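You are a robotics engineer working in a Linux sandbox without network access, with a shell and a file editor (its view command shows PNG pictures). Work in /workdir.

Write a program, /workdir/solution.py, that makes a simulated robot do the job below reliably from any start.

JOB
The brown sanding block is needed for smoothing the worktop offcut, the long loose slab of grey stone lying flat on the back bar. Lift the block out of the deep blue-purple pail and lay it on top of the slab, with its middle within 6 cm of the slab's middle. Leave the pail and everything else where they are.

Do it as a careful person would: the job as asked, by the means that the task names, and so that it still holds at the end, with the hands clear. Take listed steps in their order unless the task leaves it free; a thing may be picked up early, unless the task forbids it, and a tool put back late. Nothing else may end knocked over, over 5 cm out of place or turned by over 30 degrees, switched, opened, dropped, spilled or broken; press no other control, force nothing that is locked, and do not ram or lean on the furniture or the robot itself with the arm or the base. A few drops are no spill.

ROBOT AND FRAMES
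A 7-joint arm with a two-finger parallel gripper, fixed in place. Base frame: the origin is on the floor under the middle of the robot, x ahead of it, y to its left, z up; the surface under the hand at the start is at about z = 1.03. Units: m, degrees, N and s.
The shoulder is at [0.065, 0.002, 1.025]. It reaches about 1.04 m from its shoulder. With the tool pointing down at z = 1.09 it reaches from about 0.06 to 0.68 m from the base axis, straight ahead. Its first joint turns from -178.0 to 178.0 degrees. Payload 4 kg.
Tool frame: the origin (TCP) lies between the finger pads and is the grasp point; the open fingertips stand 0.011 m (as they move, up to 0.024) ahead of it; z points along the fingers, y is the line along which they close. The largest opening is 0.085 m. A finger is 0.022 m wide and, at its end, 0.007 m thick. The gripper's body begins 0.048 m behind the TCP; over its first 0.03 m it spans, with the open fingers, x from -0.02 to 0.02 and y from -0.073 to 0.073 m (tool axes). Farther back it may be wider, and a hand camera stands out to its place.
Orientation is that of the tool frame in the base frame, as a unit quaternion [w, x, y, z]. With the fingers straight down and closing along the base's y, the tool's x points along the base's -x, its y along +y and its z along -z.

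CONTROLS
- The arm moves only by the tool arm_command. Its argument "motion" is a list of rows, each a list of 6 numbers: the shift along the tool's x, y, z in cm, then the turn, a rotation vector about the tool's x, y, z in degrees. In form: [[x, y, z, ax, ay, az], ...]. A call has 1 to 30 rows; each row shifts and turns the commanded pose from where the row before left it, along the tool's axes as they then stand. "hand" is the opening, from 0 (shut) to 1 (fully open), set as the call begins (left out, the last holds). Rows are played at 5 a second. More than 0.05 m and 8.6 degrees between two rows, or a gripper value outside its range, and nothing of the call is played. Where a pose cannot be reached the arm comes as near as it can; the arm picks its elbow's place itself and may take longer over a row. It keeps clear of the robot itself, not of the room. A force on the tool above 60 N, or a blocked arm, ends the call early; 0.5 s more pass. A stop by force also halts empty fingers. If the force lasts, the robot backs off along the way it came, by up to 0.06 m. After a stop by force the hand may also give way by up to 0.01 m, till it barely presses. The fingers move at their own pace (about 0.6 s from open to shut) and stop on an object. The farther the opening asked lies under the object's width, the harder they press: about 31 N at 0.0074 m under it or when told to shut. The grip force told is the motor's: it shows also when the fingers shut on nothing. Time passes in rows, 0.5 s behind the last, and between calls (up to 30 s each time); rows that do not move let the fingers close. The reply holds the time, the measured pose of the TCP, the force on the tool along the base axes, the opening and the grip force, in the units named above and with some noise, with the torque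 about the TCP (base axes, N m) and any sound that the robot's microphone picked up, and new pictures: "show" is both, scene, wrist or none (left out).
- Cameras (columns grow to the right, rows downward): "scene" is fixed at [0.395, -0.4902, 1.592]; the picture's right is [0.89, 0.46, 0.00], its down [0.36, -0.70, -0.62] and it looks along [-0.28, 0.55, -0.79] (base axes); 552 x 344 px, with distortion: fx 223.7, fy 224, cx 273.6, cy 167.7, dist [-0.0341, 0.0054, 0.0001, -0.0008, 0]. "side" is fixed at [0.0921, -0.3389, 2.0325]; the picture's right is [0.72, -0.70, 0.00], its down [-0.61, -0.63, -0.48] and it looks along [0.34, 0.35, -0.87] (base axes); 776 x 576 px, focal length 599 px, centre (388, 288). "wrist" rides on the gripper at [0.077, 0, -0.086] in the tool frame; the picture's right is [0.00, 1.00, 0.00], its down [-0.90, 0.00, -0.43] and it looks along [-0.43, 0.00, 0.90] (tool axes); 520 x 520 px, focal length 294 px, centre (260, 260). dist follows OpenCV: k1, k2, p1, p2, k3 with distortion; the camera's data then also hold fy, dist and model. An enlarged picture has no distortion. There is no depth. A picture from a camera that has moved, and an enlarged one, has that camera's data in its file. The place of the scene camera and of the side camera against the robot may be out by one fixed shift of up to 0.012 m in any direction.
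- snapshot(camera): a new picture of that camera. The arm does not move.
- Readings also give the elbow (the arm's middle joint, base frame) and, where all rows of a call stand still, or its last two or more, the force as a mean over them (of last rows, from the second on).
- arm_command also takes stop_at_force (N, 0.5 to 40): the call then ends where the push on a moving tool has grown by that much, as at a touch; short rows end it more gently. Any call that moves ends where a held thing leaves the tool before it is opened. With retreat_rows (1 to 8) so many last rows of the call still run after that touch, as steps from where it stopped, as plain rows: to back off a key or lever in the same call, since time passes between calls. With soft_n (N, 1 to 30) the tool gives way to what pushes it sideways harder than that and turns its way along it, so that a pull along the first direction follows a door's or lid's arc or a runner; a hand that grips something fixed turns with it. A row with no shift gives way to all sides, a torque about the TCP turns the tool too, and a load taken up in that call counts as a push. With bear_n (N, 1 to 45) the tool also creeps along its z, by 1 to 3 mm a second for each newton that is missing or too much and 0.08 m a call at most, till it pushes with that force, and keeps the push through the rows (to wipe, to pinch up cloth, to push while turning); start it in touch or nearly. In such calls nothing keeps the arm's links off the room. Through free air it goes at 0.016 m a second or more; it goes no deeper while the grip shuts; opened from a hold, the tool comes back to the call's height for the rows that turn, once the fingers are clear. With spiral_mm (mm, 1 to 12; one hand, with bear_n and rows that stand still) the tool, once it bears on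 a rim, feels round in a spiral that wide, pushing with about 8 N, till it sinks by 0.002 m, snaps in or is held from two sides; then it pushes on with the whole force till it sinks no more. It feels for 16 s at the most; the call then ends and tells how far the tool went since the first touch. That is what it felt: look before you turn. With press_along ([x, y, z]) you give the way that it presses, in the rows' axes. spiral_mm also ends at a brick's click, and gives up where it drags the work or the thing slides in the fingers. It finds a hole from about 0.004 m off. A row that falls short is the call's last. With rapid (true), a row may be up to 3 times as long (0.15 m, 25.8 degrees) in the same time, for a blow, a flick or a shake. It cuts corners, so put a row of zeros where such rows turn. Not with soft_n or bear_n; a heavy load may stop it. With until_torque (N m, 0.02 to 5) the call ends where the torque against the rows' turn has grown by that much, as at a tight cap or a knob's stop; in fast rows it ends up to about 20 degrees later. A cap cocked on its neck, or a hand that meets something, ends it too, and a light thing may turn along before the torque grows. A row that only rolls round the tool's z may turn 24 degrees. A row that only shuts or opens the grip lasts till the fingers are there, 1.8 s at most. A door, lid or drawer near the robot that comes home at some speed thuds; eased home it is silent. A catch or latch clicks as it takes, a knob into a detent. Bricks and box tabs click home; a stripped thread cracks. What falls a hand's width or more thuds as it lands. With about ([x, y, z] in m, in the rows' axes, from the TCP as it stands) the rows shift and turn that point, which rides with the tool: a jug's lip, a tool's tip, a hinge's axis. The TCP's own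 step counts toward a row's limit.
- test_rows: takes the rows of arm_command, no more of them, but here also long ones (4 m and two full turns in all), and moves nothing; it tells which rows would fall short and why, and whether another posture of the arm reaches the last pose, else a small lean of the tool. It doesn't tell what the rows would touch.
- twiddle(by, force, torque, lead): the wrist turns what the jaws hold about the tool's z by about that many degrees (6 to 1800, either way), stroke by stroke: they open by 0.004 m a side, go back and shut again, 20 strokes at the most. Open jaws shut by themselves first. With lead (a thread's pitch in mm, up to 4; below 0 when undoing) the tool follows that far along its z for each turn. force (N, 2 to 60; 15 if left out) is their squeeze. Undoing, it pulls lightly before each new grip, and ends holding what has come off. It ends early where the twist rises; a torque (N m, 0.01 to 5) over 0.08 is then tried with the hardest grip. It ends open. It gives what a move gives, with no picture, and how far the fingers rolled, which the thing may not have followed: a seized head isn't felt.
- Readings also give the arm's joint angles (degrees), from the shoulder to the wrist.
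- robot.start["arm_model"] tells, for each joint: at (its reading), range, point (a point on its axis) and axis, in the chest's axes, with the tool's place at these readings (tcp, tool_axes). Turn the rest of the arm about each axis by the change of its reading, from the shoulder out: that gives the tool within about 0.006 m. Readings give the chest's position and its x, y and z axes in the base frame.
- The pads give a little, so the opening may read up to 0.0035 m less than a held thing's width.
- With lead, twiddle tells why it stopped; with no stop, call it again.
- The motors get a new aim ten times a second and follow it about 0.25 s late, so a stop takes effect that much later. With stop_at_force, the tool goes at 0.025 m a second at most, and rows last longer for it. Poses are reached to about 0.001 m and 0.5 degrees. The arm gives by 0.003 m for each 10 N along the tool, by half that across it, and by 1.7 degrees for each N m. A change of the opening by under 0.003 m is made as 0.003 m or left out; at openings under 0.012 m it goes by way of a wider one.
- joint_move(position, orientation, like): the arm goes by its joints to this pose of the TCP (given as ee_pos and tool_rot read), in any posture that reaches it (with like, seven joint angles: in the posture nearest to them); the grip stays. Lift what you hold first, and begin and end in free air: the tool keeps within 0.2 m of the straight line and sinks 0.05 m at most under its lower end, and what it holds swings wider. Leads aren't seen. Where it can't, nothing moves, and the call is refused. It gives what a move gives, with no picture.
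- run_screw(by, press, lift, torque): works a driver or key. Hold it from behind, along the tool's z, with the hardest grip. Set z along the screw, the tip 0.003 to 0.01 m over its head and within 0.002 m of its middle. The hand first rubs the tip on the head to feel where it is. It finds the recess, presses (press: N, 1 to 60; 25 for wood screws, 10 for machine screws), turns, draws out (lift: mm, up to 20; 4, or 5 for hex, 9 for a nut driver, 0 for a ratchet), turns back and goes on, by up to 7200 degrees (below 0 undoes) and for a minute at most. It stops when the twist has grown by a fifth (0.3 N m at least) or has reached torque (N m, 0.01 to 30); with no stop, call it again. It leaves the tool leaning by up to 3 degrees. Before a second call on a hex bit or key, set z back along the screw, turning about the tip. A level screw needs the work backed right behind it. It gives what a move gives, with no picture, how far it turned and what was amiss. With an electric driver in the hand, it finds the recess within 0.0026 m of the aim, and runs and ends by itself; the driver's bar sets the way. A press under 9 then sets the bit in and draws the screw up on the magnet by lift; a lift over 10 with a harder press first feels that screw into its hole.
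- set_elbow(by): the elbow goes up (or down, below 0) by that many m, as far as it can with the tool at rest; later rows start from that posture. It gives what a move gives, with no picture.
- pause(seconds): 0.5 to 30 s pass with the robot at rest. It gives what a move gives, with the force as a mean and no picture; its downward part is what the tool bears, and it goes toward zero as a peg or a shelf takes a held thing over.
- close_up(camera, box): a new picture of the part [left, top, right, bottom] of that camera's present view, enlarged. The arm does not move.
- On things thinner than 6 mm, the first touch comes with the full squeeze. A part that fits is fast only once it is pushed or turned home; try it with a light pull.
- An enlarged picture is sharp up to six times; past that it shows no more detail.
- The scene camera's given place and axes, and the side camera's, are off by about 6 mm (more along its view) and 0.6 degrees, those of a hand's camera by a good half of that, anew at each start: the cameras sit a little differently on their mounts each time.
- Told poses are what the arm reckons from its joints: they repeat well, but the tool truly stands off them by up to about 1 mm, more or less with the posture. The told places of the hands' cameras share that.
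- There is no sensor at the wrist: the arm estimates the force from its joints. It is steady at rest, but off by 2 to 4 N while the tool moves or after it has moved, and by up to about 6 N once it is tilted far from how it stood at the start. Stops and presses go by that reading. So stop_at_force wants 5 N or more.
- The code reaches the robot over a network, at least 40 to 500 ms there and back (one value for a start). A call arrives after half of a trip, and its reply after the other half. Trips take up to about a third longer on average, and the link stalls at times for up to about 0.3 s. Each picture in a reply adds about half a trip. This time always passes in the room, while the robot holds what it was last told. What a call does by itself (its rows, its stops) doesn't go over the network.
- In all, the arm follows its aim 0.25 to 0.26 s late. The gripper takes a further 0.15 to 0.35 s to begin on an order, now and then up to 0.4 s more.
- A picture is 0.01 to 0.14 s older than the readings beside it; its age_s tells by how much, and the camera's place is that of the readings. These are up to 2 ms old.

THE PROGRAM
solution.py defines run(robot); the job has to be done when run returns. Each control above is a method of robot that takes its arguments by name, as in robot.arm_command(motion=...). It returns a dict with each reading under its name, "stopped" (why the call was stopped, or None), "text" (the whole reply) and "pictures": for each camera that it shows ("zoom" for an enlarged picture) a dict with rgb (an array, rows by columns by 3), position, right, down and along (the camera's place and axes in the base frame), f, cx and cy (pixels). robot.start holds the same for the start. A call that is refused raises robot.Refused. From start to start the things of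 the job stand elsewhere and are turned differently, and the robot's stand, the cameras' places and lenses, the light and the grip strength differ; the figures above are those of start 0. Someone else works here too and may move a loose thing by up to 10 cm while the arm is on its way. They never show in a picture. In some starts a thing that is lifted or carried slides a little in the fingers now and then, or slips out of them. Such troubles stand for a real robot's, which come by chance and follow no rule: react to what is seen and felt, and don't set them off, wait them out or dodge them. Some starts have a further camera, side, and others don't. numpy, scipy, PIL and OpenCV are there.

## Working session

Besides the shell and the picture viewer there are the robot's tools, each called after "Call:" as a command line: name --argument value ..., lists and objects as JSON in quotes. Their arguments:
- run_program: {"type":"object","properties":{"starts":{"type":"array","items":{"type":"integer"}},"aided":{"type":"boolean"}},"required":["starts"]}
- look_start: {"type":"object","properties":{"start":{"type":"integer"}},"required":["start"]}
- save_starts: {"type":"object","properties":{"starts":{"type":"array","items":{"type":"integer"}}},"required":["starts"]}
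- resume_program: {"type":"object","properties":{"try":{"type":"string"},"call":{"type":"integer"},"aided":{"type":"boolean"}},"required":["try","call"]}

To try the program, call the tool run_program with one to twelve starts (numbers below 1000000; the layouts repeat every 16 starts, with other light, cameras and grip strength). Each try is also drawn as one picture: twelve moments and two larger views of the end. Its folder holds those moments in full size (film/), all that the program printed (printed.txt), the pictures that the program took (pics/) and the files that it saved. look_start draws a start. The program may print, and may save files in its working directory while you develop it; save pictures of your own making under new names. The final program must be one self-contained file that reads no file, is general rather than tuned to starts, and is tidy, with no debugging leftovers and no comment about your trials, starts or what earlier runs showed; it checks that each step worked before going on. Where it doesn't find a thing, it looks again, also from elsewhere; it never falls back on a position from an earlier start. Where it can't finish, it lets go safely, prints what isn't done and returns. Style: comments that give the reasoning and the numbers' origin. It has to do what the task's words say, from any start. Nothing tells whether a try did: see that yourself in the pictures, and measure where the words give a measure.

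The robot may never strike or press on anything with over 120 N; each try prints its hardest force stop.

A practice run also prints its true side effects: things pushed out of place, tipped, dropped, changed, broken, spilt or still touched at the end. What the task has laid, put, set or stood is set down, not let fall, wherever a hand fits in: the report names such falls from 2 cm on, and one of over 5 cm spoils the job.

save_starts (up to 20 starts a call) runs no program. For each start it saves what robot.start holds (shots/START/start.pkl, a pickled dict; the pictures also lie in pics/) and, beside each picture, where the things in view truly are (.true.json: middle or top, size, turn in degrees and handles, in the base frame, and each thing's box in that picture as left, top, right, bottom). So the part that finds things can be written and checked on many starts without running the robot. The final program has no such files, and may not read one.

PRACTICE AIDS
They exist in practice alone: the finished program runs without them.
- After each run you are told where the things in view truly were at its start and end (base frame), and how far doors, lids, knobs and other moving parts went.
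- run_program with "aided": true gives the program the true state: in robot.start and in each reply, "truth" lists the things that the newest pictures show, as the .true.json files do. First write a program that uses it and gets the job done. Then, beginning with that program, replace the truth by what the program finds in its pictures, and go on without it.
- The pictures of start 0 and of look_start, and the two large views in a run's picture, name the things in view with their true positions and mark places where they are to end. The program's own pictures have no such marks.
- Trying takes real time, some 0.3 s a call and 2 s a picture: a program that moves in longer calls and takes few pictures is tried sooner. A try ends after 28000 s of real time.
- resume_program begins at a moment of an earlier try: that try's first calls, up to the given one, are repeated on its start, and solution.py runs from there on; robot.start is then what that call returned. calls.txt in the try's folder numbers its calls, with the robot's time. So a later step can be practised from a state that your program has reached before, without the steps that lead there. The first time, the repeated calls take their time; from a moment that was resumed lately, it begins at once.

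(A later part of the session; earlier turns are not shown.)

Call:
run_program --starts '[16,17,18,19,20,21,22,23,24,25,26,27]' --aided true

```text
start 16: the program ran to its end; ended at 748 s after 256 calls; force stops 0; side effects: none; picture: runs/007_start16/film.png
truly, at the start (base frame, m): sanding block middle [0.459, -0.33, 1.049], turned 0.0 degrees; worktop offcut middle [0.504, 0.295, 1.04], turned 3.0 degrees; purple pail middle [0.459, -0.33, 1.12], turned 0.0 degrees; tape roll middle [0.679, -0.27, 1.056], turned 0.0 degrees
truly, at the end (base frame, m): sanding block middle [0.507, 0.294, 1.065], turned 34.0 degrees; worktop offcut middle [0.504, 0.295, 1.04], turned 3.0 degrees
507, 0.294, 1.065] 34.0 0 offcut [0.504, 0.295, 1.04] 3.0 0
   find_pail -> [[ 0.575 -0.108], 0.14661705] (0.0s)
222 joint_move 0 {} t 698.6 [0.3472, 0.4092, 1.3802] [52 10 -4 41  1 93  0] F [0.1, 1.2, 1.6] gap 0.0848 0.1 
223 snapshot block [0.507, 0.294, 1.065] 34.0 0 offcut [0.504, 0.295, 1.04] 3.0 0
   find_pail -> [[0.754 0.52 ], 0.07989468] (0.0s)
224 joint_move 0 {} t 701.3 [0.3704, 0.5366, 1.3799] [58 13 -3 52  1 63  0] F [-1.6, 0.6, 1.8] gap 0.0848 0.0 
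225 snapshot block [0.507, 0.294, 1.065] 34.0 0 offcut [0.504, 0.295, 1.04] 3.0 0
   find_pail -> [[0.776 0.951], 0.1204709] (0.0s)
REFUSED joint_move it found no way there; nothing moved [0.33189233611099495, -0.12678547852220984, 1.43] [-25.000000000000007, -10.218129458416634, 0.0, 49.04657951633537, 0.0, 106.17154994208127, 0.0]
226 arm_command 23 {} t 708.3 [0.3311, -0.1267, 1.4299] [ 56 -18  30  50  38 114 -24] F [0.3, 0.7, 2.8] gap 0.0848 0.0 
227 snapshot block [0.507, 0.294, 1.065] 34.0 0 offcut [0.504, 0.295, 1.04] 3.0 0 pail [0.459, -0.33, 1.12] 0.0 0
   find_pail -> [[ 0.459 -0.328], 0.99900544] (0.0s)
   find_slab -> None (4.1s)
228 joint_move 0 {} t 717.2 [0.4937, -0.2494, 1.3599] [-28  20   4  26  -2 109   1] F [-1.2, 2.6, 1.5] gap 0.0848 0.1 
229 snapshot block [0.507, 0.294, 1.065] 34.0 0 offcut [0.504, 0.295, 1.04] 3.0 0 pail [0.459, -0.33, 1.12] 0.0 0
   find_pail -> [[ 0.459 -0.33 ], 0.7777778] (0.0s)
   find_slab -> None (5.5s)
230 joint_move 0 {} t 725.3 [0.6086, 0.0487, 1.3602] [  4  24  -3  22   2 104   0] F [-0.1, 1.1, 1.5] gap 0.0848 0.1 
231 snapshot block [0.507, 0.294, 1.065] 34.0 0 offcut [0.504, 0.295, 1.04] 3.0 0
   find_pail -> [[ 0.829 -0.033], 0.12690766] (0.0s)
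   find_slab -> None (6.7s)
232 joint_move 0 {} t 735.1 [0.5357, 0.332, 1.3598] [33 16 -4 41  2 83  0] F [-1.3, 1.4, 1.2] gap 0.0848 0.1 
233 snapshot block [0.507, 0.294, 1.065] 34.0 0 offcut [0.504, 0.295, 1.04] 3.0 0
   find_pail -> [[0.744 0.343], 0.10563449] (0.0s)
   find_slab -> None (7.8s)
REFUSED joint_move it found no way there; nothing moved [0.15550649771681174, 0.5416442641567144, 1.38] [80.0, 8.066846458214753, 0.0, 51.855398840927506, 0.0, 75.07775470085775, 0.0]
234 arm_command 15 {} t 747.3 [0.1546, 0.5432, 1.3793] [ 59  10 -29  52   9  75  -4] F [-1.1, 1.1, 0.6] gap 0.0848 0.0 
235 snapshot block [0.507, 0.294, 1.065] 34.0 0 offcut [0.504, 0.295, 1.04] 3.0 0
   find_pail -> [[0.204 0.82 ], 0.09788326] (0.0s)
   find_slab -> None (8.9s)
Not done: the pail and the slab were not both found.

start 17: the program ran to its end; ended at 769 s after 246 calls; force stops 0; side effects: none; picture: runs/007_start17/film.png
truly, at the start (base frame, m): sanding block middle [0.49, -0.2, 1.049], turned 0.0 degrees; worktop offcut middle [0.501, 0.374, 1.04], turned -6.0 degrees
truly, at the end (base frame, m): sanding block middle [0.489, 0.331, 1.065], turned 37.0 degrees; worktop offcut middle [0.501, 0.374, 1.04], turned -6.0 degrees
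m_command 17 {} t 713.3 [0.3495, 0.0776, 1.4281] [ -76   17 -142   49   40  113  -24] F [0.8, 1.7, -0.3] gap 0.0848 0.0 
220 snapshot block [0.489, 0.331, 1.065] 37.0 180 offcut [0.501, 0.374, 1.04] -6.0 0
   find_pail -> [[ 0.491 -0.203], 0.28806964] (0.0s)
221 joint_move 0 {} t 721.1 [0.3469, 0.4098, 1.3802] [53 11 -2 41  0 94  0] F [0.0, -0.1, 0.7] gap 0.0848 0.0 
222 snapshot block [0.489, 0.331, 1.065] 37.0 180 offcut [0.501, 0.374, 1.04] -6.0 0
   find_pail -> [[0.67  0.504], 0.07822536] (0.0s)
223 joint_move 0 {} t 724.1 [0.3703, 0.5369, 1.3794] [57 13 -5 51  2 64 -1] F [1.7, 1.4, -0.3] gap 0.0848 0.1 
224 snapshot block [0.489, 0.331, 1.065] 37.0 180 offcut [0.501, 0.374, 1.04] -6.0 0
   find_pail -> [[0.809 0.914], 0.09967115] (0.0s)
225 joint_move 0 {} t 729.5 [0.3317, -0.1272, 1.4299] [-25 -10   1  49   0 106   0] F [0.8, 1.3, 0.4] gap 0.0848 0.1 
226 snapshot block [0.489, 0.331, 1.065] 37.0 180 offcut [0.501, 0.374, 1.04] -6.0 0 pail [0.491, -0.209, 1.12] 1.0 0
   find_pail -> [[ 0.492 -0.204], 0.9677655] (0.0s)
   find_slab -> None (4.6s)
227 joint_move 0 {} t 737.0 [0.4932, -0.25, 1.3598] [-29  20   4  25  -3 110   1] F [0.8, 1.4, -0.3] gap 0.0848 0.1 
228 snapshot block [0.489, 0.331, 1.065] 37.0 180 offcut [0.501, 0.374, 1.04] -6.0 0 pail [0.491, -0.209, 1.12] 1.0 0
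   find_pail -> [[ 0.492 -0.206], 0.4722222] (0.0s)
   find_slab -> None (5.6s)
229 joint_move 0 {} t 746.5 [0.6073, 0.0472, 1.3596] [  4  23  -3  23   2 104   0] F [1.3, 0.8, 0.8] gap 0.0848 0.1 
230 snapshot block [0.489, 0.331, 1.065] 37.0 180 offcut [0.501, 0.374, 1.04] -6.0 0 pail [0.491, -0.209, 1.12] 1.0 0
   find_pail -> [[ 0.74  -0.081], 0.13197397] (0.0s)
   find_slab -> None (6.6s)
231 joint_move 0 {} t 756.1 [0.5354, 0.3324, 1.3602] [34 16 -2 41  1 83 -1] F [2.2, 1.7, -1.1] gap 0.0848 0.0 
232 snapshot block [0.489, 0.331, 1.065] 37.0 180 offcut [0.501, 0.374, 1.04] -6.0 0
   find_pail -> [[0.748 0.404], 0.090447575] (0.0s)
   find_slab -> None (7.5s)
REFUSED joint_move it found no way there; nothing moved [0.15550649771681174, 0.5416442641567144, 1.38] [80.0, 8.066846458214753, 0.0, 51.855398840927506, 0.0, 75.07775470085775, 0.0]
233 arm_command 15 {} t 768.5 [0.1531, 0.5396, 1.3776] [ 62   9 -25  52   8  75  -4] F [1.9, 0.6, -1.6] gap 0.0848 0.0 
234 snapshot block [0.489, 0.331, 1.065] 37.0 180 offcut [0.501, 0.374, 1.04] -6.0 0
   find_pail -> [[-0.037  0.808], 0.062024407] (0.0s)
   find_slab -> None (8.4s)
Not done: the pail and the slab were not both found.

start 18: the program ran to its end; ended at 677 s after 220 calls; force stops 0; side effects: none; picture: runs/007_start18/film.png
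truly, at the start (base frame, m): sanding block middle [0.54, -0.089, 1.049], turned 0.0 degrees; worktop offcut middle [0.556, 0.549, 1.04], turned -171.0 degrees; purple pail middle [0.54, -0.089, 1.12], turned 0.0 degrees; tape roll middle [0.76, -0.029, 1.056], turned 0.0 degrees
truly, at the end (base frame, m): sanding block middle [0.515, 0.434, 1.065], turned 42.0 degrees; worktop offcut middle [0.556, 0.549, 1.04], turned -171.0 degrees
 0
   find_pail -> [[ 0.543 -0.09 ], 0.59949887] (0.0s)
188 joint_move 0 {} t 631.9 [0.3466, 0.4091, 1.3802] [54 10 -2 42  1 93  0] F [2.1, -2.1, -0.9] gap 0.0853 0.0 
189 snapshot block [0.515, 0.434, 1.065] 42.0 0 offcut [0.556, 0.549, 1.04] -171.0 0
   find_pail -> [[0.506 0.415], 0.08663761] (0.0s)
190 joint_move 0 {} t 634.2 [0.37, 0.5364, 1.3802] [57 13 -4 52  2 63 -1] F [1.3, -3.5, -0.5] gap 0.0853 0.0 
191 snapshot block [0.515, 0.434, 1.065] 42.0 0 offcut [0.556, 0.549, 1.04] -171.0 0
   find_pail -> [[0.673 0.966], 0.0888233] (0.0s)
REFUSED joint_move it found no way there; nothing moved [0.33189233611099495, -0.12678547852220984, 1.43] [-25.000000000000007, -10.218129458416634, 0.0, 49.04657951633537, 0.0, 106.17154994208127, 0.0]
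192 arm_command 23 {} t 639.5 [0.3319, -0.1266, 1.4285] [ 45 -16  29  50  31 111 -20] F [1.5, -0.1, 2.9] gap 0.0853 0.2 
193 snapshot block [0.515, 0.434, 1.065] 42.0 0 offcut [0.556, 0.549, 1.04] -171.0 0 pail [0.54, -0.089, 1.12] 0.0 0
   find_pail -> [[ 0.54  -0.092], 0.9930059] (0.0s)
   find_slab -> None (4.6s)
194 joint_move 0 {} t 648.2 [0.4936, -0.2505, 1.3603] [-30  20   2  25  -1 110   1] F [1.7, -0.2, 0.9] gap 0.0853 0.0 
195 snapshot block [0.515, 0.434, 1.065] 42.0 0 offcut [0.556, 0.549, 1.04] -171.0 0 pail [0.54, -0.089, 1.12] 0.0 0
   find_pail -> [[ 0.54  -0.094], 0.44444445] (0.0s)
   find_slab -> None (5.9s)
196 joint_move 0 {} t 656.5 [0.6077, 0.0482, 1.3604] [  5  23   0  23   0 104   0] F [1.2, -1.3, 1.6] gap 0.0853 0.0 
197 snapshot block [0.515, 0.434, 1.065] 42.0 0 offcut [0.556, 0.549, 1.04] -171.0 0 pail [0.54, -0.089, 1.12] 0.0 0
   find_pail -> [[ 0.539 -0.091], 0.41666666] (0.0s)
   find_slab -> None (7.0s)
198 joint_move 0 {} t 665.6 [0.5347, 0.3328, 1.3597] [33 16 -4 41  2 83 -1] F [1.4, -1.1, 0.0] gap 0.0853 0.0 
199 snapshot block [0.515, 0.434, 1.065] 42.0 0 offcut [0.556, 0.549, 1.04] -171.0 0
   find_pail -> [[0.637 0.298], 0.10029796] (0.0s)
   find_slab -> None (7.6s)
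REFUSED joint_move it found no way there; nothing moved [0.15550649771681174, 0.5416442641567144, 1.38] [80.0, 8.066846458214753, 0.0, 51.855398840927506, 0.0, 75.07775470085775, 0.0]
200 arm_command 15 {} t 677.0 [0.1556, 0.5401, 1.3811] [ 61   9 -26  51   7  75  -3] F [2.6, -2.7, -0.2] gap 0.0853 0.0 
201 snapshot block [0.515, 0.434, 1.065] 42.0 0 offcut [0.556, 0.549, 1.04] -171.0 0
   find_pail -> [[0.17  0.828], 0.08616556] (0.0s)
   find_slab -> None (8.9s)
Not done: the pail and the slab were not both found.

start 19: the program ran to its end; ended at 610 s after 306 calls; force stops 0; side effects: none; picture: runs/007_start19/film.png
truly, at the start (base frame, m): sanding block middle [0.54, -0.163, 1.049], turned 0.0 degrees; worktop offcut middle [0.599, 0.526, 1.04], turned 3.0 degrees; purple pail middle [0.54, -0.163, 1.12], turned 0.0 degrees
truly, at the end (base frame, m): sanding block middle [0.556, 0.44, 1.065], turned 40.0 degrees; worktop offcut middle [0.599, 0.526, 1.04], turned 3.0 degrees
 0 offcut [0.599, 0.526, 1.04] 3.0 0
   follow_block -> Block([0.584 0.402 1.065] yaw 37 slant 0.0 h 0.03) (0.0s)
277 arm_command 15 {'stop_at_force': 7} t 592.4 [0.5839, 0.402, 1.0737] [38 31  1 65  0 59  0] F [0.2, 0.1, -1.9] gap 0.0847 0.1 
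278 arm_command 1 {'hand': 0.0} t 594.0 [0.5838, 0.4021, 1.0742] [38 31  1 65  0 59  0] F [-0.3, 2.6, -0.8] gap 0.0619 27.9 
   pick -> Block([-0.004  0.     0.008] yaw 0 slant 155.0 h 0.03) (0.4s)
   plan_spot -> [0.594 0.523] (0.0s)
279 arm_command 2 {} t 595.0 [0.5837, 0.4015, 1.1082] [38 31  1 59  0 66  0] F [0.8, 0.0, -4.5] gap 0.0619 27.5 
280 snapshot block [0.583, 0.401, 1.099] 37.0 0 offcut [0.599, 0.526, 1.04] 3.0 0
   follow_block -> Block([0.586 0.403 1.085] yaw 38 slant 11.6 h 0.03) (0.0s)
   plan_spot -> [0.559 0.441] (0.0s)
281 arm_command 2 {} t 596.1 [0.5836, 0.4017, 1.1439] [38 31  1 51  0 72  0] F [1.4, 2.6, -5.6] gap 0.0619 27.8 
282 snapshot block [0.583, 0.401, 1.135] 37.0 0 offcut [0.599, 0.526, 1.04] 3.0 0
   follow_block -> Block([0.586 0.404 1.121] yaw 38 slant 11.3 h 0.03) (0.0s)
   plan_spot -> [0.58  0.422] (0.0s)
283 arm_command 3 {} t 597.7 [0.5817, 0.4229, 1.1189] [39 45  1 26 -1 95  0] F [0.9, 0.8, -2.4] gap 0.0619 28.1 
284 snapshot block [0.58, 0.421, 1.11] 38.0 11 offcut [0.599, 0.526, 1.04] 3.0 0
   follow_block -> Block([0.581 0.421 1.095] yaw 40 slant 0.8 h 0.03) (0.0s)
   plan_spot -> [0.559 0.441] (0.0s)
285 arm_command 3 {} t 599.0 [0.5589, 0.4423, 1.1181] [42 45  1 26  0 96 -1] F [1.5, -0.5, -2.4] gap 0.0619 27.6 
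286 snapshot block [0.557, 0.44, 1.11] 40.0 12 offcut [0.599, 0.526, 1.04] 3.0 0
   follow_block -> Block([0.558 0.44  1.095] yaw 42 slant 0.1 h 0.03) (0.0s)
   plan_spot -> [0.559 0.441] (0.0s)
   carry -> Block([-0.007  0.001  0.022] yaw -2 slant 167.0 h 0.03) (0.3s)
287 arm_command 30 {'stop_at_force': 6} t 604.2 [0.5596, 0.4431, 1.0846] [42 43  1 38  0 86 -2] F [1.9, 0.1, 0.2] gap 0.0619 28.0 STOP stopped in row 22: the force on the tool changed by as much as was asked; t
   lower -> True (0.0s)
288 arm_command 1 {'hand': 1.0} t 605.4 [0.5595, 0.4431, 1.0843] [42 43  1 37  0 87 -2] F [-0.3, 0.0, -2.5] gap 0.0847 0.0 
   lay -> True (0.3s)
289 arm_command 14 {} t 608.7 [0.4906, 0.3801, 1.3001] [40 20 -1 42  0 88  0] F [2.7, 2.0, -6.1] gap 0.0847 0.1 
290 arm_command 1 {'hand': 1.0} t 609.5 [0.4907, 0.3802, 1.2999] [40 20 -1 42  0 88  0] F [2.8, 2.0, -6.0] gap 0.0847 0.2 
Not done: the block was last seen 12 cm from the slab's middle and could not be laid there.

start 20: the simulator could not run this start; take another

start 21: the program ran to its end; ended at 724 s after 234 calls; force stops 0; side effects: none; picture: runs/007_start21/film.png
truly, at the start (base frame, m): sanding block middle [0.49, -0.147, 1.049], turned 0.0 degrees; worktop offcut middle [0.53, 0.453, 1.04], turned 0.0 degrees
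truly, at the end (base frame, m): sanding block middle [0.528, 0.456, 1.065], turned 44.0 degrees; worktop offcut middle [0.53, 0.453, 1.04], turned 0.0 degrees
 [0.49, -0.147, 1.12] 0.0 0
   find_pail -> [[ 0.496 -0.143], 0.3794378] (0.0s)
200 joint_move 0 {} t 675.1 [0.3464, 0.4094, 1.3799] [52 10 -4 41  2 93 -1] F [0.2, 0.6, -0.5] gap 0.0851 0.1 
201 snapshot block [0.528, 0.456, 1.065] 44.0 0 offcut [0.53, 0.453, 1.04] 0.0 0
   find_pail -> [[0.548 0.472], 0.08743078] (0.0s)
202 joint_move 0 {} t 678.1 [0.3702, 0.5369, 1.3797] [58 13 -3 52  1 63  0] F [0.8, -0.7, -0.3] gap 0.0851 0.0 
203 snapshot block [0.528, 0.456, 1.065] 44.0 0 offcut [0.53, 0.453, 1.04] 0.0 0
   find_pail -> [[0.824 0.903], 0.09890399] (0.0s)
REFUSED joint_move it found no way there; nothing moved [0.33189233611099495, -0.12678547852220984, 1.43] [-25.000000000000007, -10.218129458416634, 0.0, 49.04657951633537, 0.0, 106.17154994208127, 0.0]
204 arm_command 23 {} t 684.8 [0.3304, -0.1267, 1.4312] [ 55 -17  30  50  38 114 -24] F [-1.0, -0.8, 1.9] gap 0.0851 0.2 
205 snapshot block [0.528, 0.456, 1.065] 44.0 0 offcut [0.53, 0.453, 1.04] 0.0 0 pail [0.49, -0.147, 1.12] 0.0 0
   find_pail -> [[ 0.499 -0.146], 0.9775908] (0.0s)
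   find_slab -> None (4.2s)
206 joint_move 0 {} t 694.1 [0.4929, -0.2505, 1.36] [-30  20   1  25  -1 110   0] F [-0.8, 0.5, 2.4] gap 0.0851 0.0 
207 snapshot block [0.528, 0.456, 1.065] 44.0 0 offcut [0.53, 0.453, 1.04] 0.0 0 pail [0.49, -0.147, 1.12] 0.0 0
   find_pail -> [[ 0.495 -0.145], 0.60707897] (0.0s)
   find_slab -> None (5.2s)
208 joint_move 0 {} t 702.3 [0.608, 0.0488, 1.3603] [  5  24  -1  23   1 104   0] F [-1.1, -0.8, 2.3] gap 0.0851 0.1 
209 snapshot block [0.528, 0.456, 1.065] 44.0 0 offcut [0.53, 0.453, 1.04] 0.0 0 pail [0.49, -0.147, 1.12] 0.0 0
   find_pail -> [[ 0.583 -0.124], 0.20909594] (0.0s)
   find_slab -> None (6.4s)
210 joint_move 0 {} t 711.4 [0.5351, 0.3328, 1.3602] [34 16 -3 42  2 82 -1] F [-1.0, -0.8, 1.6] gap 0.0851 0.1 
211 snapshot block [0.528, 0.456, 1.065] 44.0 0 offcut [0.53, 0.453, 1.04] 0.0 0
   find_pail -> [[0.682 0.315], 0.109984726] (0.0s)
   find_slab -> None (6.9s)
REFUSED joint_move it found no way there; nothing moved [0.15550649771681174, 0.5416442641567144, 1.38] [80.0, 8.066846458214753, 0.0, 51.855398840927506, 0.0, 75.07775470085775, 0.0]
212 arm_command 15 {} t 723.3 [0.1544, 0.5402, 1.3816] [ 58   9 -30  51   9  75  -4] F [2.9, -0.8, -1.3] gap 0.0851 0.1 
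213 snapshot block [0.528, 0.456, 1.065] 44.0 0 offcut [0.53, 0.453, 1.04] 0.0 0
   find_pail -> [[0.284 0.827], 0.084942155] (0.0s)
   find_slab -> None (9.1s)
Not done: the pail and the slab were not both found.

start 22: the program ran to its end; ended at 658 s after 219 calls; force stops 0; side effects: none; picture: runs/007_start22/film.png
truly, at the start (base frame, m): sanding block middle [0.59, -0.064, 1.049], turned 0.0 degrees; worktop offcut middle [0.548, 0.703, 1.04], turned -175.0 degrees
truly, at the end (base frame, m): sanding block middle [0.495, 0.455, 1.065], turned 46.0 degrees; worktop offcut middle [0.548, 0.703, 1.04], turned -175.0 degrees
2.8 [0.3498, 0.078, 1.43] [ 16 -10   1  49   0 106   0] F [-0.7, -0.2, 0.0] gap 0.0848 0.2 
194 snapshot block [0.495, 0.455, 1.065] 46.0 0 offcut [0.548, 0.703, 1.04] -175.0 0 pail [0.59, -0.064, 1.12] 0.0 0
   find_pail -> [[ 0.587 -0.063], 0.7419353] (0.0s)
195 joint_move 0 {} t 615.5 [0.3468, 0.41, 1.3797] [52 11 -5 41  2 94 -1] F [-2.0, 1.6, -1.0] gap 0.0853 0.1 
196 snapshot block [0.495, 0.455, 1.065] 46.0 0 offcut [0.548, 0.703, 1.04] -175.0 0
   find_pail -> [[0.549 0.359], 0.09757925] (0.0s)
197 joint_move 0 {} t 617.9 [0.3697, 0.537, 1.3799] [58 13 -3 52  1 64  0] F [-2.2, 1.5, 3.0] gap 0.0848 0.1 
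198 snapshot block [0.495, 0.455, 1.065] 46.0 0 offcut [0.548, 0.703, 1.04] -175.0 0
   find_pail -> [[0.291 1.145], 0.09708032] (0.0s)
199 joint_move 0 {} t 622.5 [0.3322, -0.1266, 1.4302] [-24 -10   1  49   0 106   0] F [-0.3, -1.0, 0.7] gap 0.0848 0.0 
200 snapshot block [0.495, 0.455, 1.065] 46.0 0 offcut [0.548, 0.703, 1.04] -175.0 0 pail [0.59, -0.064, 1.12] 0.0 0
   find_pail -> [[ 0.586 -0.069], 0.9144873] (0.0s)
   find_slab -> None (4.6s)
201 joint_move 0 {} t 629.5 [0.4932, -0.2503, 1.3602] [-30  20   1  25  -1 110   0] F [-2.1, -0.4, 1.6] gap 0.0848 0.0 
202 snapshot block [0.495, 0.455, 1.065] 46.0 0 offcut [0.548, 0.703, 1.04] -175.0 0 pail [0.59, -0.064, 1.12] 0.0 0
   find_pail -> [[ 0.58  -0.236], 0.28694507] (0.0s)
   find_slab -> None (5.6s)
203 joint_move 0 {} t 637.5 [0.6085, 0.0485, 1.359] [  5  24  -1  22   1 104   0] F [-0.8, -1.4, -0.3] gap 0.0848 0.1 
204 snapshot block [0.495, 0.455, 1.065] 46.0 0 offcut [0.548, 0.703, 1.04] -175.0 0 pail [0.59, -0.064, 1.12] 0.0 0
   find_pail -> [[ 0.587 -0.066], 0.51440644] (0.0s)
   find_slab -> None (6.7s)
205 joint_move 0 {} t 646.3 [0.5345, 0.3331, 1.3599] [35 16 -1 42  1 82  0] F [-1.0, 0.6, 0.3] gap 0.0853 0.0 
206 snapshot block [0.495, 0.455, 1.065] 46.0 0 offcut [0.548, 0.703, 1.04] -175.0 0
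   find_pail -> [[0.648 0.301], 0.10383715] (0.0s)
   find_slab -> None (7.9s)
REFUSED joint_move it found no way there; nothing moved [0.15550649771681174, 0.5416442641567144, 1.38] [80.0, 8.066846458214753, 0.0, 51.855398840927506, 0.0, 75.07775470085775, 0.0]
207 arm_command 15 {} t 658.1 [0.1554, 0.5399, 1.38] [ 62   9 -24  52   7  75  -3] F [-1.6, 2.0, 0.0] gap 0.0848 0.1 
208 snapshot block [0.495, 0.455, 1.065] 46.0 0 offcut [0.548, 0.703, 1.04] -175.0 0
   find_pail -> [[0.373 0.828], 0.100624904] (0.0s)
   find_slab -> None (7.8s)
Not done: the pail and the slab were not both found.

start 23: the program ran to its end; ended at 660 s after 218 calls; force stops 0; side effects: none; picture: runs/007_start23/film.png
truly, at the start (base frame, m): sanding block middle [0.54, -0.167, 1.049], turned 0.0 degrees; worktop offcut middle [0.607, 0.478, 1.04], turned -3.0 degrees; purple pail middle [0.54, -0.167, 1.12], turned 0.0 degrees
truly, at the end (base frame, m): sanding block middle [0.599, 0.455, 1.065], turned 40.0 degrees; worktop offcut middle [0.607, 0.478, 1.04], turned -3.0 degrees
nd_slab -> None (8.2s)
192 joint_move 0 {} t 613.7 [0.3501, 0.0772, 1.4302] [ 15 -10   1  49   0 106   0] F [0.9, 1.0, 1.5] gap 0.0852 0.0 
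193 snapshot block [0.599, 0.455, 1.065] 40.0 0 offcut [0.607, 0.478, 1.04] -3.0 0
   find_pail -> [[ 0.538 -0.167], 0.44056308] (0.0s)
194 joint_move 0 {} t 616.5 [0.3468, 0.4096, 1.3802] [54 10 -2 41  0 93  0] F [-1.8, -0.8, 1.3] gap 0.0852 0.1 
195 snapshot block [0.599, 0.455, 1.065] 40.0 0 offcut [0.607, 0.478, 1.04] -3.0 0
   find_pail -> [[0.596 0.478], 0.08316956] (0.0s)
196 joint_move 0 {} t 619.0 [0.3695, 0.5372, 1.3798] [57 13 -5 52  2 64 -1] F [0.2, -0.4, 0.6] gap 0.0852 0.0 
197 snapshot block [0.599, 0.455, 1.065] 40.0 0 offcut [0.607, 0.478, 1.04] -3.0 0
   find_pail -> [[0.302 1.161], 0.13133492] (0.0s)
198 joint_move 0 {} t 623.6 [0.3315, -0.1267, 1.4298] [-25 -10   0  49   0 106   0] F [2.7, 0.5, -0.5] gap 0.0852 0.0 
199 snapshot block [0.599, 0.455, 1.065] 40.0 0 offcut [0.607, 0.478, 1.04] -3.0 0 pail [0.54, -0.167, 1.12] 0.0 0
   find_pail -> [[ 0.536 -0.165], 0.9665985] (0.0s)
   find_slab -> None (4.7s)
200 joint_move 0 {} t 630.6 [0.4929, -0.2505, 1.3596] [-29  20   4  26  -3 109   1] F [2.9, 0.4, 0.8] gap 0.0852 0.0 
201 snapshot block [0.599, 0.455, 1.065] 40.0 0 offcut [0.607, 0.478, 1.04] -3.0 0 pail [0.54, -0.167, 1.12] 0.0 0
   find_pail -> [[ 0.536 -0.168], 0.7322544] (0.0s)
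   find_slab -> None (5.6s)
202 joint_move 0 {} t 638.8 [0.6078, 0.0483, 1.3607] [  4  24  -2  22   2 104   0] F [1.8, 0.7, 0.4] gap 0.0852 0.1 
203 snapshot block [0.599, 0.455, 1.065] 40.0 0 offcut [0.607, 0.478, 1.04] -3.0 0 pail [0.54, -0.167, 1.12] 0.0 0
   find_pail -> [[ 0.584 -0.139], 0.17809178] (0.0s)
   find_slab -> None (6.7s)
204 joint_move 0 {} t 647.7 [0.5346, 0.3328, 1.3597] [34 16 -2 42  1 82  0] F [0.4, -0.2, -1.1] gap 0.0852 0.1 
205 snapshot block [0.599, 0.455, 1.065] 40.0 0 offcut [0.607, 0.478, 1.04] -3.0 0
   find_pail -> [[0.663 0.322], 0.10937771] (0.0s)
   find_slab -> None (7.9s)
REFUSED joint_move it found no way there; nothing moved [0.15550649771681174, 0.5416442641567144, 1.38] [80.0, 8.066846458214753, 0.0, 51.855398840927506, 0.0, 75.07775470085775, 0.0]
206 arm_command 15 {} t 659.5 [0.156, 0.5417, 1.3808] [ 62  10 -24  51   7  76  -4] F [-0.5, 0.1, 0.2] gap 0.0852 0.1 
207 snapshot block [0.599, 0.455, 1.065] 40.0 0 offcut [0.607, 0.478, 1.04] -3.0 0
   find_pail -> [[0.139 0.816], 0.086152494] (0.0s)
   find_slab -> None (9.2s)
Not done: the pail and the slab were not both found.

start 24: the program ran to its end; ended at 690 s after 218 calls; force stops 0; side effects: none; picture: runs/007_start24/film.png
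truly, at the start (base frame, m): sanding block middle [0.59, -0.183, 1.049], turned 0.0 degrees; worktop offcut middle [0.59, 0.553, 1.04], turned -13.0 degrees; purple pail middle [0.59, -0.183, 1.12], turned 0.0 degrees
truly, at the end (base frame, m): sanding block middle [0.566, 0.453, 1.065], turned 42.0 degrees; worktop offcut middle [0.59, 0.553, 1.04], turned -13.0 degrees
-> None (9.5s)
192 joint_move 0 {} t 642.6 [0.3491, 0.0774, 1.4305] [ 15 -10   1  49   0 106   1] F [-0.5, -0.3, -0.2] gap 0.0847 0.0 
193 snapshot block [0.566, 0.453, 1.065] 42.0 0 offcut [0.59, 0.553, 1.04] -13.0 0
   find_pail -> [[ 0.588 -0.184], 0.49718836] (0.0s)
194 joint_move 0 {} t 645.7 [0.3463, 0.4101, 1.38] [55 10 -1 41  0 93  0] F [-0.5, -0.4, -0.7] gap 0.0847 0.0 
195 snapshot block [0.566, 0.453, 1.065] 42.0 0 offcut [0.59, 0.553, 1.04] -13.0 0
   find_pail -> [[0.567 0.428], 0.09422454] (0.0s)
196 joint_move 0 {} t 648.3 [0.3703, 0.537, 1.3798] [57 13 -4 52  1 64 -1] F [-0.4, -1.6, -1.3] gap 0.0851 0.0 
197 snapshot block [0.566, 0.453, 1.065] 42.0 0 offcut [0.59, 0.553, 1.04] -13.0 0
   find_pail -> [[0.661 0.962], 0.10364438] (0.0s)
198 joint_move 0 {} t 653.1 [0.3315, -0.127, 1.4302] [-26 -10   0  49  -1 106   1] F [-0.2, 0.7, -0.4] gap 0.0847 0.0 
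199 snapshot block [0.566, 0.453, 1.065] 42.0 0 offcut [0.59, 0.553, 1.04] -13.0 0 pail [0.59, -0.183, 1.12] 0.0 0
   find_pail -> [[ 0.587 -0.182], 0.95294696] (0.0s)
   find_slab -> None (4.6s)
200 joint_move 0 {} t 660.4 [0.4927, -0.2502, 1.3598] [-29  20   4  26  -2 109   1] F [0.1, 1.0, 0.7] gap 0.0847 0.1 
201 snapshot block [0.566, 0.453, 1.065] 42.0 0 offcut [0.59, 0.553, 1.04] -13.0 0 pail [0.59, -0.183, 1.12] 0.0 0
   find_pail -> [[ 0.586 -0.182], 0.6837311] (0.0s)
   find_slab -> None (5.9s)
202 joint_move 0 {} t 669.1 [0.6082, 0.0484, 1.3595] [  4  24  -3  23   2 103   0] F [-1.1, -0.6, -0.3] gap 0.0847 0.2 
203 snapshot block [0.566, 0.453, 1.065] 42.0 0 offcut [0.59, 0.553, 1.04] -13.0 0 pail [0.59, -0.183, 1.12] 0.0 0
   find_pail -> [[ 0.585 -0.178], 0.19319403] (0.0s)
   find_slab -> None (6.6s)
204 joint_move 0 {} t 678.3 [0.5346, 0.3327, 1.36] [34 16 -2 42  2 82 -1] F [-0.6, -1.2, -0.9] gap 0.0847 0.1 
205 snapshot block [0.566, 0.453, 1.065] 42.0 0 offcut [0.59, 0.553, 1.04] -13.0 0
   find_pail -> [[0.76  0.326], 0.11523933] (0.0s)
   find_slab -> None (6.9s)
REFUSED joint_move it found no way there; nothing moved [0.15550649771681174, 0.5416442641567144, 1.38] [80.0, 8.066846458214753, 0.0, 51.855398840927506, 0.0, 75.07775470085775, 0.0]
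206 arm_command 15 {} t 689.6 [0.1548, 0.5407, 1.3814] [ 62   9 -25  51   7  75  -3] F [-0.9, -2.2, -1.3] gap 0.0847 0.1 
207 snapshot block [0.566, 0.453, 1.065] 42.0 0 offcut [0.59, 0.553, 1.04] -13.0 0
   find_pail -> [[0.146 0.818], 0.10218832] (0.0s)
   find_slab -> None (8.3s)
Not done: the pail and the slab were not both found.

start 25: the program ran to its end; ended at 668 s after 215 calls; force stops 0; side effects: none; picture: runs/007_start25/film.png
truly, at the start (base frame, m): sanding block middle [0.482, -0.23, 1.049], turned 0.0 degrees; worktop offcut middle [0.58, 0.342, 1.04], turned -5.0 degrees; purple pail middle [0.482, -0.23, 1.12], turned 0.0 degrees
truly, at the end (base frame, m): sanding block middle [0.578, 0.339, 1.065], turned 33.0 degrees; worktop offcut middle [0.58, 0.342, 1.04], turned -5.0 degrees
 (0.0s)
   find_slab -> None (8.8s)
189 joint_move 0 {} t 620.2 [0.3503, 0.0772, 1.4297] [ 17 -10   2  49   0 106   0] F [-0.7, 1.5, -1.9] gap 0.085 0.0 
190 snapshot block [0.578, 0.339, 1.065] 33.0 0 offcut [0.58, 0.342, 1.04] -5.0 0
   find_pail -> [[ 0.48  -0.234], 0.20759599] (0.0s)
191 joint_move 0 {} t 623.7 [0.3466, 0.409, 1.3801] [54 10 -1 42  0 93  0] F [1.0, -0.6, -0.9] gap 0.085 0.1 
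192 snapshot block [0.578, 0.339, 1.065] 33.0 0 offcut [0.58, 0.342, 1.04] -5.0 0
   find_pail -> [[0.467 0.505], 0.09659637] (0.0s)
193 joint_move 0 {} t 626.1 [0.3702, 0.5366, 1.3797] [57 13 -4 52  2 63 -1] F [-0.6, -0.6, -0.3] gap 0.085 0.1 
194 snapshot block [0.578, 0.339, 1.065] 33.0 0 offcut [0.58, 0.342, 1.04] -5.0 0
   find_pail -> [[0.596 0.969], 0.09232046] (0.0s)
195 joint_move 0 {} t 631.0 [0.3323, -0.1272, 1.4297] [-24 -10   1  49   0 106   0] F [-0.1, 0.8, -2.0] gap 0.085 0.0 
196 snapshot block [0.578, 0.339, 1.065] 33.0 0 offcut [0.58, 0.342, 1.04] -5.0 0 pail [0.482, -0.23, 1.12] 0.0 0
   find_pail -> [[ 0.481 -0.233], 1.0] (0.0s)
   find_slab -> None (4.2s)
197 joint_move 0 {} t 638.2 [0.4922, -0.2498, 1.36] [-30  20   1  26  -1 109   0] F [-0.2, -0.6, 0.2] gap 0.085 0.1 
198 snapshot block [0.578, 0.339, 1.065] 33.0 0 offcut [0.58, 0.342, 1.04] -5.0 0 pail [0.482, -0.23, 1.12] 0.0 0
   find_pail -> [[ 0.479 -0.231], 0.44282928] (0.0s)
   find_slab -> None (5.7s)
199 joint_move 0 {} t 647.1 [0.6081, 0.0477, 1.3603] [  4  24  -2  22   1 104   0] F [-0.7, -1.3, -1.7] gap 0.085 0.0 
200 snapshot block [0.578, 0.339, 1.065] 33.0 0 offcut [0.58, 0.342, 1.04] -5.0 0 pail [0.482, -0.23, 1.12] 0.0 0
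   find_pail -> [[ 0.763 -0.093], 0.13841674] (0.0s)
   find_slab -> None (6.5s)
201 joint_move 0 {} t 655.9 [0.5346, 0.3319, 1.3603] [34 16 -1 42  1 82  0] F [-1.1, -1.2, -1.7] gap 0.085 0.1 
202 snapshot block [0.578, 0.339, 1.065] 33.0 0 offcut [0.58, 0.342, 1.04] -5.0 0
   find_pail -> [[0.679 0.269], 0.12606734] (0.0s)
   find_slab -> None (7.6s)
REFUSED joint_move it found no way there; nothing moved [0.15550649771681174, 0.5416442641567144, 1.38] [80.0, 8.066846458214753, 0.0, 51.855398840927506, 0.0, 75.07775470085775, 0.0]
203 arm_command 15 {} t 667.5 [0.1557, 0.542, 1.3814] [ 63  10 -24  50   7  76  -4] F [1.8, -0.8, -0.6] gap 0.085 0.1 
204 snapshot block [0.578, 0.339, 1.065] 33.0 0 offcut [0.58, 0.342, 1.04] -5.0 0
   find_pail -> [[0.196 0.863], 0.07575164] (0.0s)
   find_slab -> None (9.1s)
Not done: the pail and the slab were not both found.

start 26: the program ran to its end; ended at 169 s after 60 calls; force stops 0; side effects: none; picture: runs/007_start26/film.png
truly, at the start (base frame, m): sanding block middle [0.59, -0.24, 1.049], turned 0.0 degrees; worktop offcut middle [0.63, 0.36, 1.04], turned 0.0 degrees; purple pail middle [0.59, -0.24, 1.12], turned 0.0 degrees
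truly, at the end (base frame, m): sanding block middle [0.635, 0.355, 1.065], turned 32.0 degrees; worktop offcut middle [0.63, 0.36, 1.04], turned 0.0 degrees
] 0.0 0
   find_pail -> [[0.165 0.813], 0.11375192] (0.0s)
   find_slab -> None (8.1s)
45 joint_move 0 {} t 142.4 [0.3499, 0.0767, 1.4294] [ 16 -10   1  50   0 106   0] F [2.1, -1.5, 1.3] gap 0.0851 0.1 
46 snapshot block [0.635, 0.355, 1.065] 32.0 0 offcut [0.63, 0.36, 1.04] 0.0 0
   find_pail -> [[ 0.594 -0.243], 0.3414011] (0.0s)
47 joint_move 0 {} t 145.6 [0.3467, 0.4092, 1.3801] [54 11 -1 41  1 94  0] F [0.7, -2.0, -0.5] gap 0.0851 0.1 
48 snapshot block [0.635, 0.355, 1.065] 32.0 0 offcut [0.63, 0.36, 1.04] 0.0 0
   find_pail -> [[0.519 0.464], 0.10081223] (0.0s)
49 joint_move 0 {} t 148.5 [0.3702, 0.5363, 1.38] [57 13 -4 52  2 64 -1] F [-0.3, -2.0, -3.0] gap 0.0851 0.1 
50 snapshot block [0.635, 0.355, 1.065] 32.0 0 offcut [0.63, 0.36, 1.04] 0.0 0
   find_pail -> [[0.425 1.161], 0.14460075] (0.0s)
REFUSED joint_move it found no way there; nothing moved [0.33189233611099495, -0.12678547852220984, 1.43] [-25.000000000000007, -10.218129458416634, 0.0, 49.04657951633537, 0.0, 106.17154994208127, 0.0]
51 arm_command 23 {} t 155.4 [0.3313, -0.1264, 1.4289] [ 44 -16  28  50  31 111 -20] F [2.6, -2.4, 1.8] gap 0.0851 0.1 
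52 snapshot block [0.635, 0.355, 1.065] 32.0 0 offcut [0.63, 0.36, 1.04] 0.0 0 pail [0.59, -0.24, 1.12] 0.0 0
   find_pail -> [[ 0.593 -0.238], 0.9475828] (0.0s)
   find_slab -> Slab(centre=array([0.634, 0.356]), yaw=np.float64(0.0)) (4.3s)
   find_block -> [Block([0.629 0.35  1.073] yaw 32 slant 2.4 h 0.03), 1.000] (0.5s)
   find_block -> [Block([0.629 0.355 1.071] yaw 31 slant 1.7 h 0.03), 1.000] (0.6s)
   find_block -> [Block([0.192 1.404 1.097] yaw -81 slant 7.3 h 0.11), 0.188] (0.4s)
   find_block -> [Block([1.015 0.011 1.071] yaw -102 slant 8.8 h 0.062), 0.250] (0.3s)
53 joint_move 0 {} t 165.3 [0.5269, 0.3381, 1.3002] [36 20  1 41 -1 88  1] F [1.4, -1.0, 0.4] gap 0.0851 0.1 
54 snapshot block [0.635, 0.355, 1.065] 32.0 0 offcut [0.63, 0.36, 1.04] 0.0 0
   find_pail -> [[0.723 0.349], 0.07655578] (0.0s)
   find_block -> [Block([0.633 0.355 1.069] yaw 31 slant 2.3 h 0.03), 1.000] (0.2s)
55 arm_command 3 {} t 168.1 [0.5669, 0.2829, 1.3008] [31 21  3 41 -2 88  1] F [-0.6, -0.5, 2.0] gap 0.0851 0.1 
56 snapshot block [0.635, 0.355, 1.065] 32.0 0 offcut [0.63, 0.36, 1.04] 0.0 0
   find_pail -> [[0.794 0.286], 0.08411907] (0.0s)
   find_block -> [Block([0.635 0.355 1.063] yaw 32 slant 1.0 h 0.03), 1.000] (0.3s)
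   settled -> Block([0.634 0.355 1.065] yaw 32 slant 0.0 h 0.03) (0.0s)
Done: the block lies on the slab, 0.1 cm from its middle.

start 27: the program ran to its end; ended at 759 s after 218 calls; force stops 0; side effects: none; picture: runs/007_start27/film.png
truly, at the start (base frame, m): sanding block middle [0.489, -0.28, 1.049], turned 0.0 degrees; worktop offcut middle [0.502, 0.321, 1.04], turned -3.0 degrees; purple pail middle [0.489, -0.28, 1.12], turned 0.0 degrees; tape roll middle [0.709, -0.22, 1.056], turned 0.0 degrees
truly, at the end (base frame, m): sanding block middle [0.504, 0.318, 1.065], turned 35.0 degrees; worktop offcut middle [0.502, 0.321, 1.04], turned -3.0 degrees
)
   find_slab -> None (9.1s)
191 joint_move 0 {} t 706.6 [0.35, 0.0777, 1.4298] [ 17 -10   1  49   1 106   0] F [-2.0, 1.0, -2.5] gap 0.0849 0.0 
192 snapshot block [0.504, 0.318, 1.065] 35.0 0 offcut [0.502, 0.321, 1.04] -3.0 0
   find_pail -> [[ 0.497 -0.284], 0.21541265] (0.0s)
193 joint_move 0 {} t 710.6 [0.3471, 0.4089, 1.3799] [53 10 -2 42  0 93  0] F [0.7, 2.4, -0.2] gap 0.0849 0.0 
194 snapshot block [0.504, 0.318, 1.065] 35.0 0 offcut [0.502, 0.321, 1.04] -3.0 0
   find_pail -> [[0.497 0.514], 0.07612332] (0.0s)
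195 joint_move 0 {} t 713.7 [0.3702, 0.5367, 1.3794] [57 13 -5 52  2 64 -1] F [-0.1, 0.3, 0.5] gap 0.0849 0.0 
196 snapshot block [0.504, 0.318, 1.065] 35.0 0 offcut [0.502, 0.321, 1.04] -3.0 0
   find_pail -> [[0.234 1.15 ], 0.12849711] (0.0s)
197 joint_move 0 {} t 719.0 [0.3316, -0.1274, 1.4302] [-23 -10   2  49   0 106   0] F [-0.4, 0.2, -1.8] gap 0.0849 0.0 
198 snapshot block [0.504, 0.318, 1.065] 35.0 0 offcut [0.502, 0.321, 1.04] -3.0 0 pail [0.489, -0.28, 1.12] 0.0 0
   find_pail -> [[ 0.489 -0.282], 1.0] (0.0s)
   find_slab -> None (4.6s)
199 joint_move 0 {} t 726.7 [0.4931, -0.2507, 1.3599] [-30  20   2  25  -1 110   0] F [0.0, -0.6, -2.1] gap 0.0849 0.2 
200 snapshot block [0.504, 0.318, 1.065] 35.0 0 offcut [0.502, 0.321, 1.04] -3.0 0 pail [0.489, -0.28, 1.12] 0.0 0
   find_pail -> [[ 0.489 -0.283], 0.6944444] (0.0s)
   find_slab -> None (5.8s)
201 joint_move 0 {} t 735.6 [0.6077, 0.0483, 1.3609] [  5  24   0  22   0 104   0] F [0.5, 0.4, -1.6] gap 0.0849 0.1 
202 snapshot block [0.504, 0.318, 1.065] 35.0 0 offcut [0.502, 0.321, 1.04] -3.0 0 pail [0.489, -0.28, 1.12] 0.0 0
   find_pail -> [[ 0.817 -0.096], 0.13150574] (0.0s)
   find_slab -> None (6.7s)
203 joint_move 0 {} t 745.3 [0.5349, 0.333, 1.36] [33 16 -3 42  2 82 -1] F [-0.4, 0.8, -0.4] gap 0.0849 0.1 
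204 snapshot block [0.504, 0.318, 1.065] 35.0 0 offcut [0.502, 0.321, 1.04] -3.0 0
   find_pail -> [[0.626 0.259], 0.10311386] (0.0s)
   find_slab -> None (8.1s)
REFUSED joint_move it found no way there; nothing moved [0.15550649771681174, 0.5416442641567144, 1.38] [80.0, 8.066846458214753, 0.0, 51.855398840927506, 0.0, 75.07775470085775, 0.0]
205 arm_command 15 {} t 758.2 [0.1544, 0.5393, 1.3802] [ 61   9 -25  51   7  76  -3] F [-0.4, 0.1, 1.1] gap 0.0849 0.0 
206 snapshot block [0.504, 0.318, 1.065] 35.0 0 offcut [0.502, 0.321, 1.04] -3.0 0
   find_pail -> [[0.152 0.831], 0.1201116] (0.0s)
   find_slab -> None (7.9s)
Not done: the pail and the slab were not both found.
```

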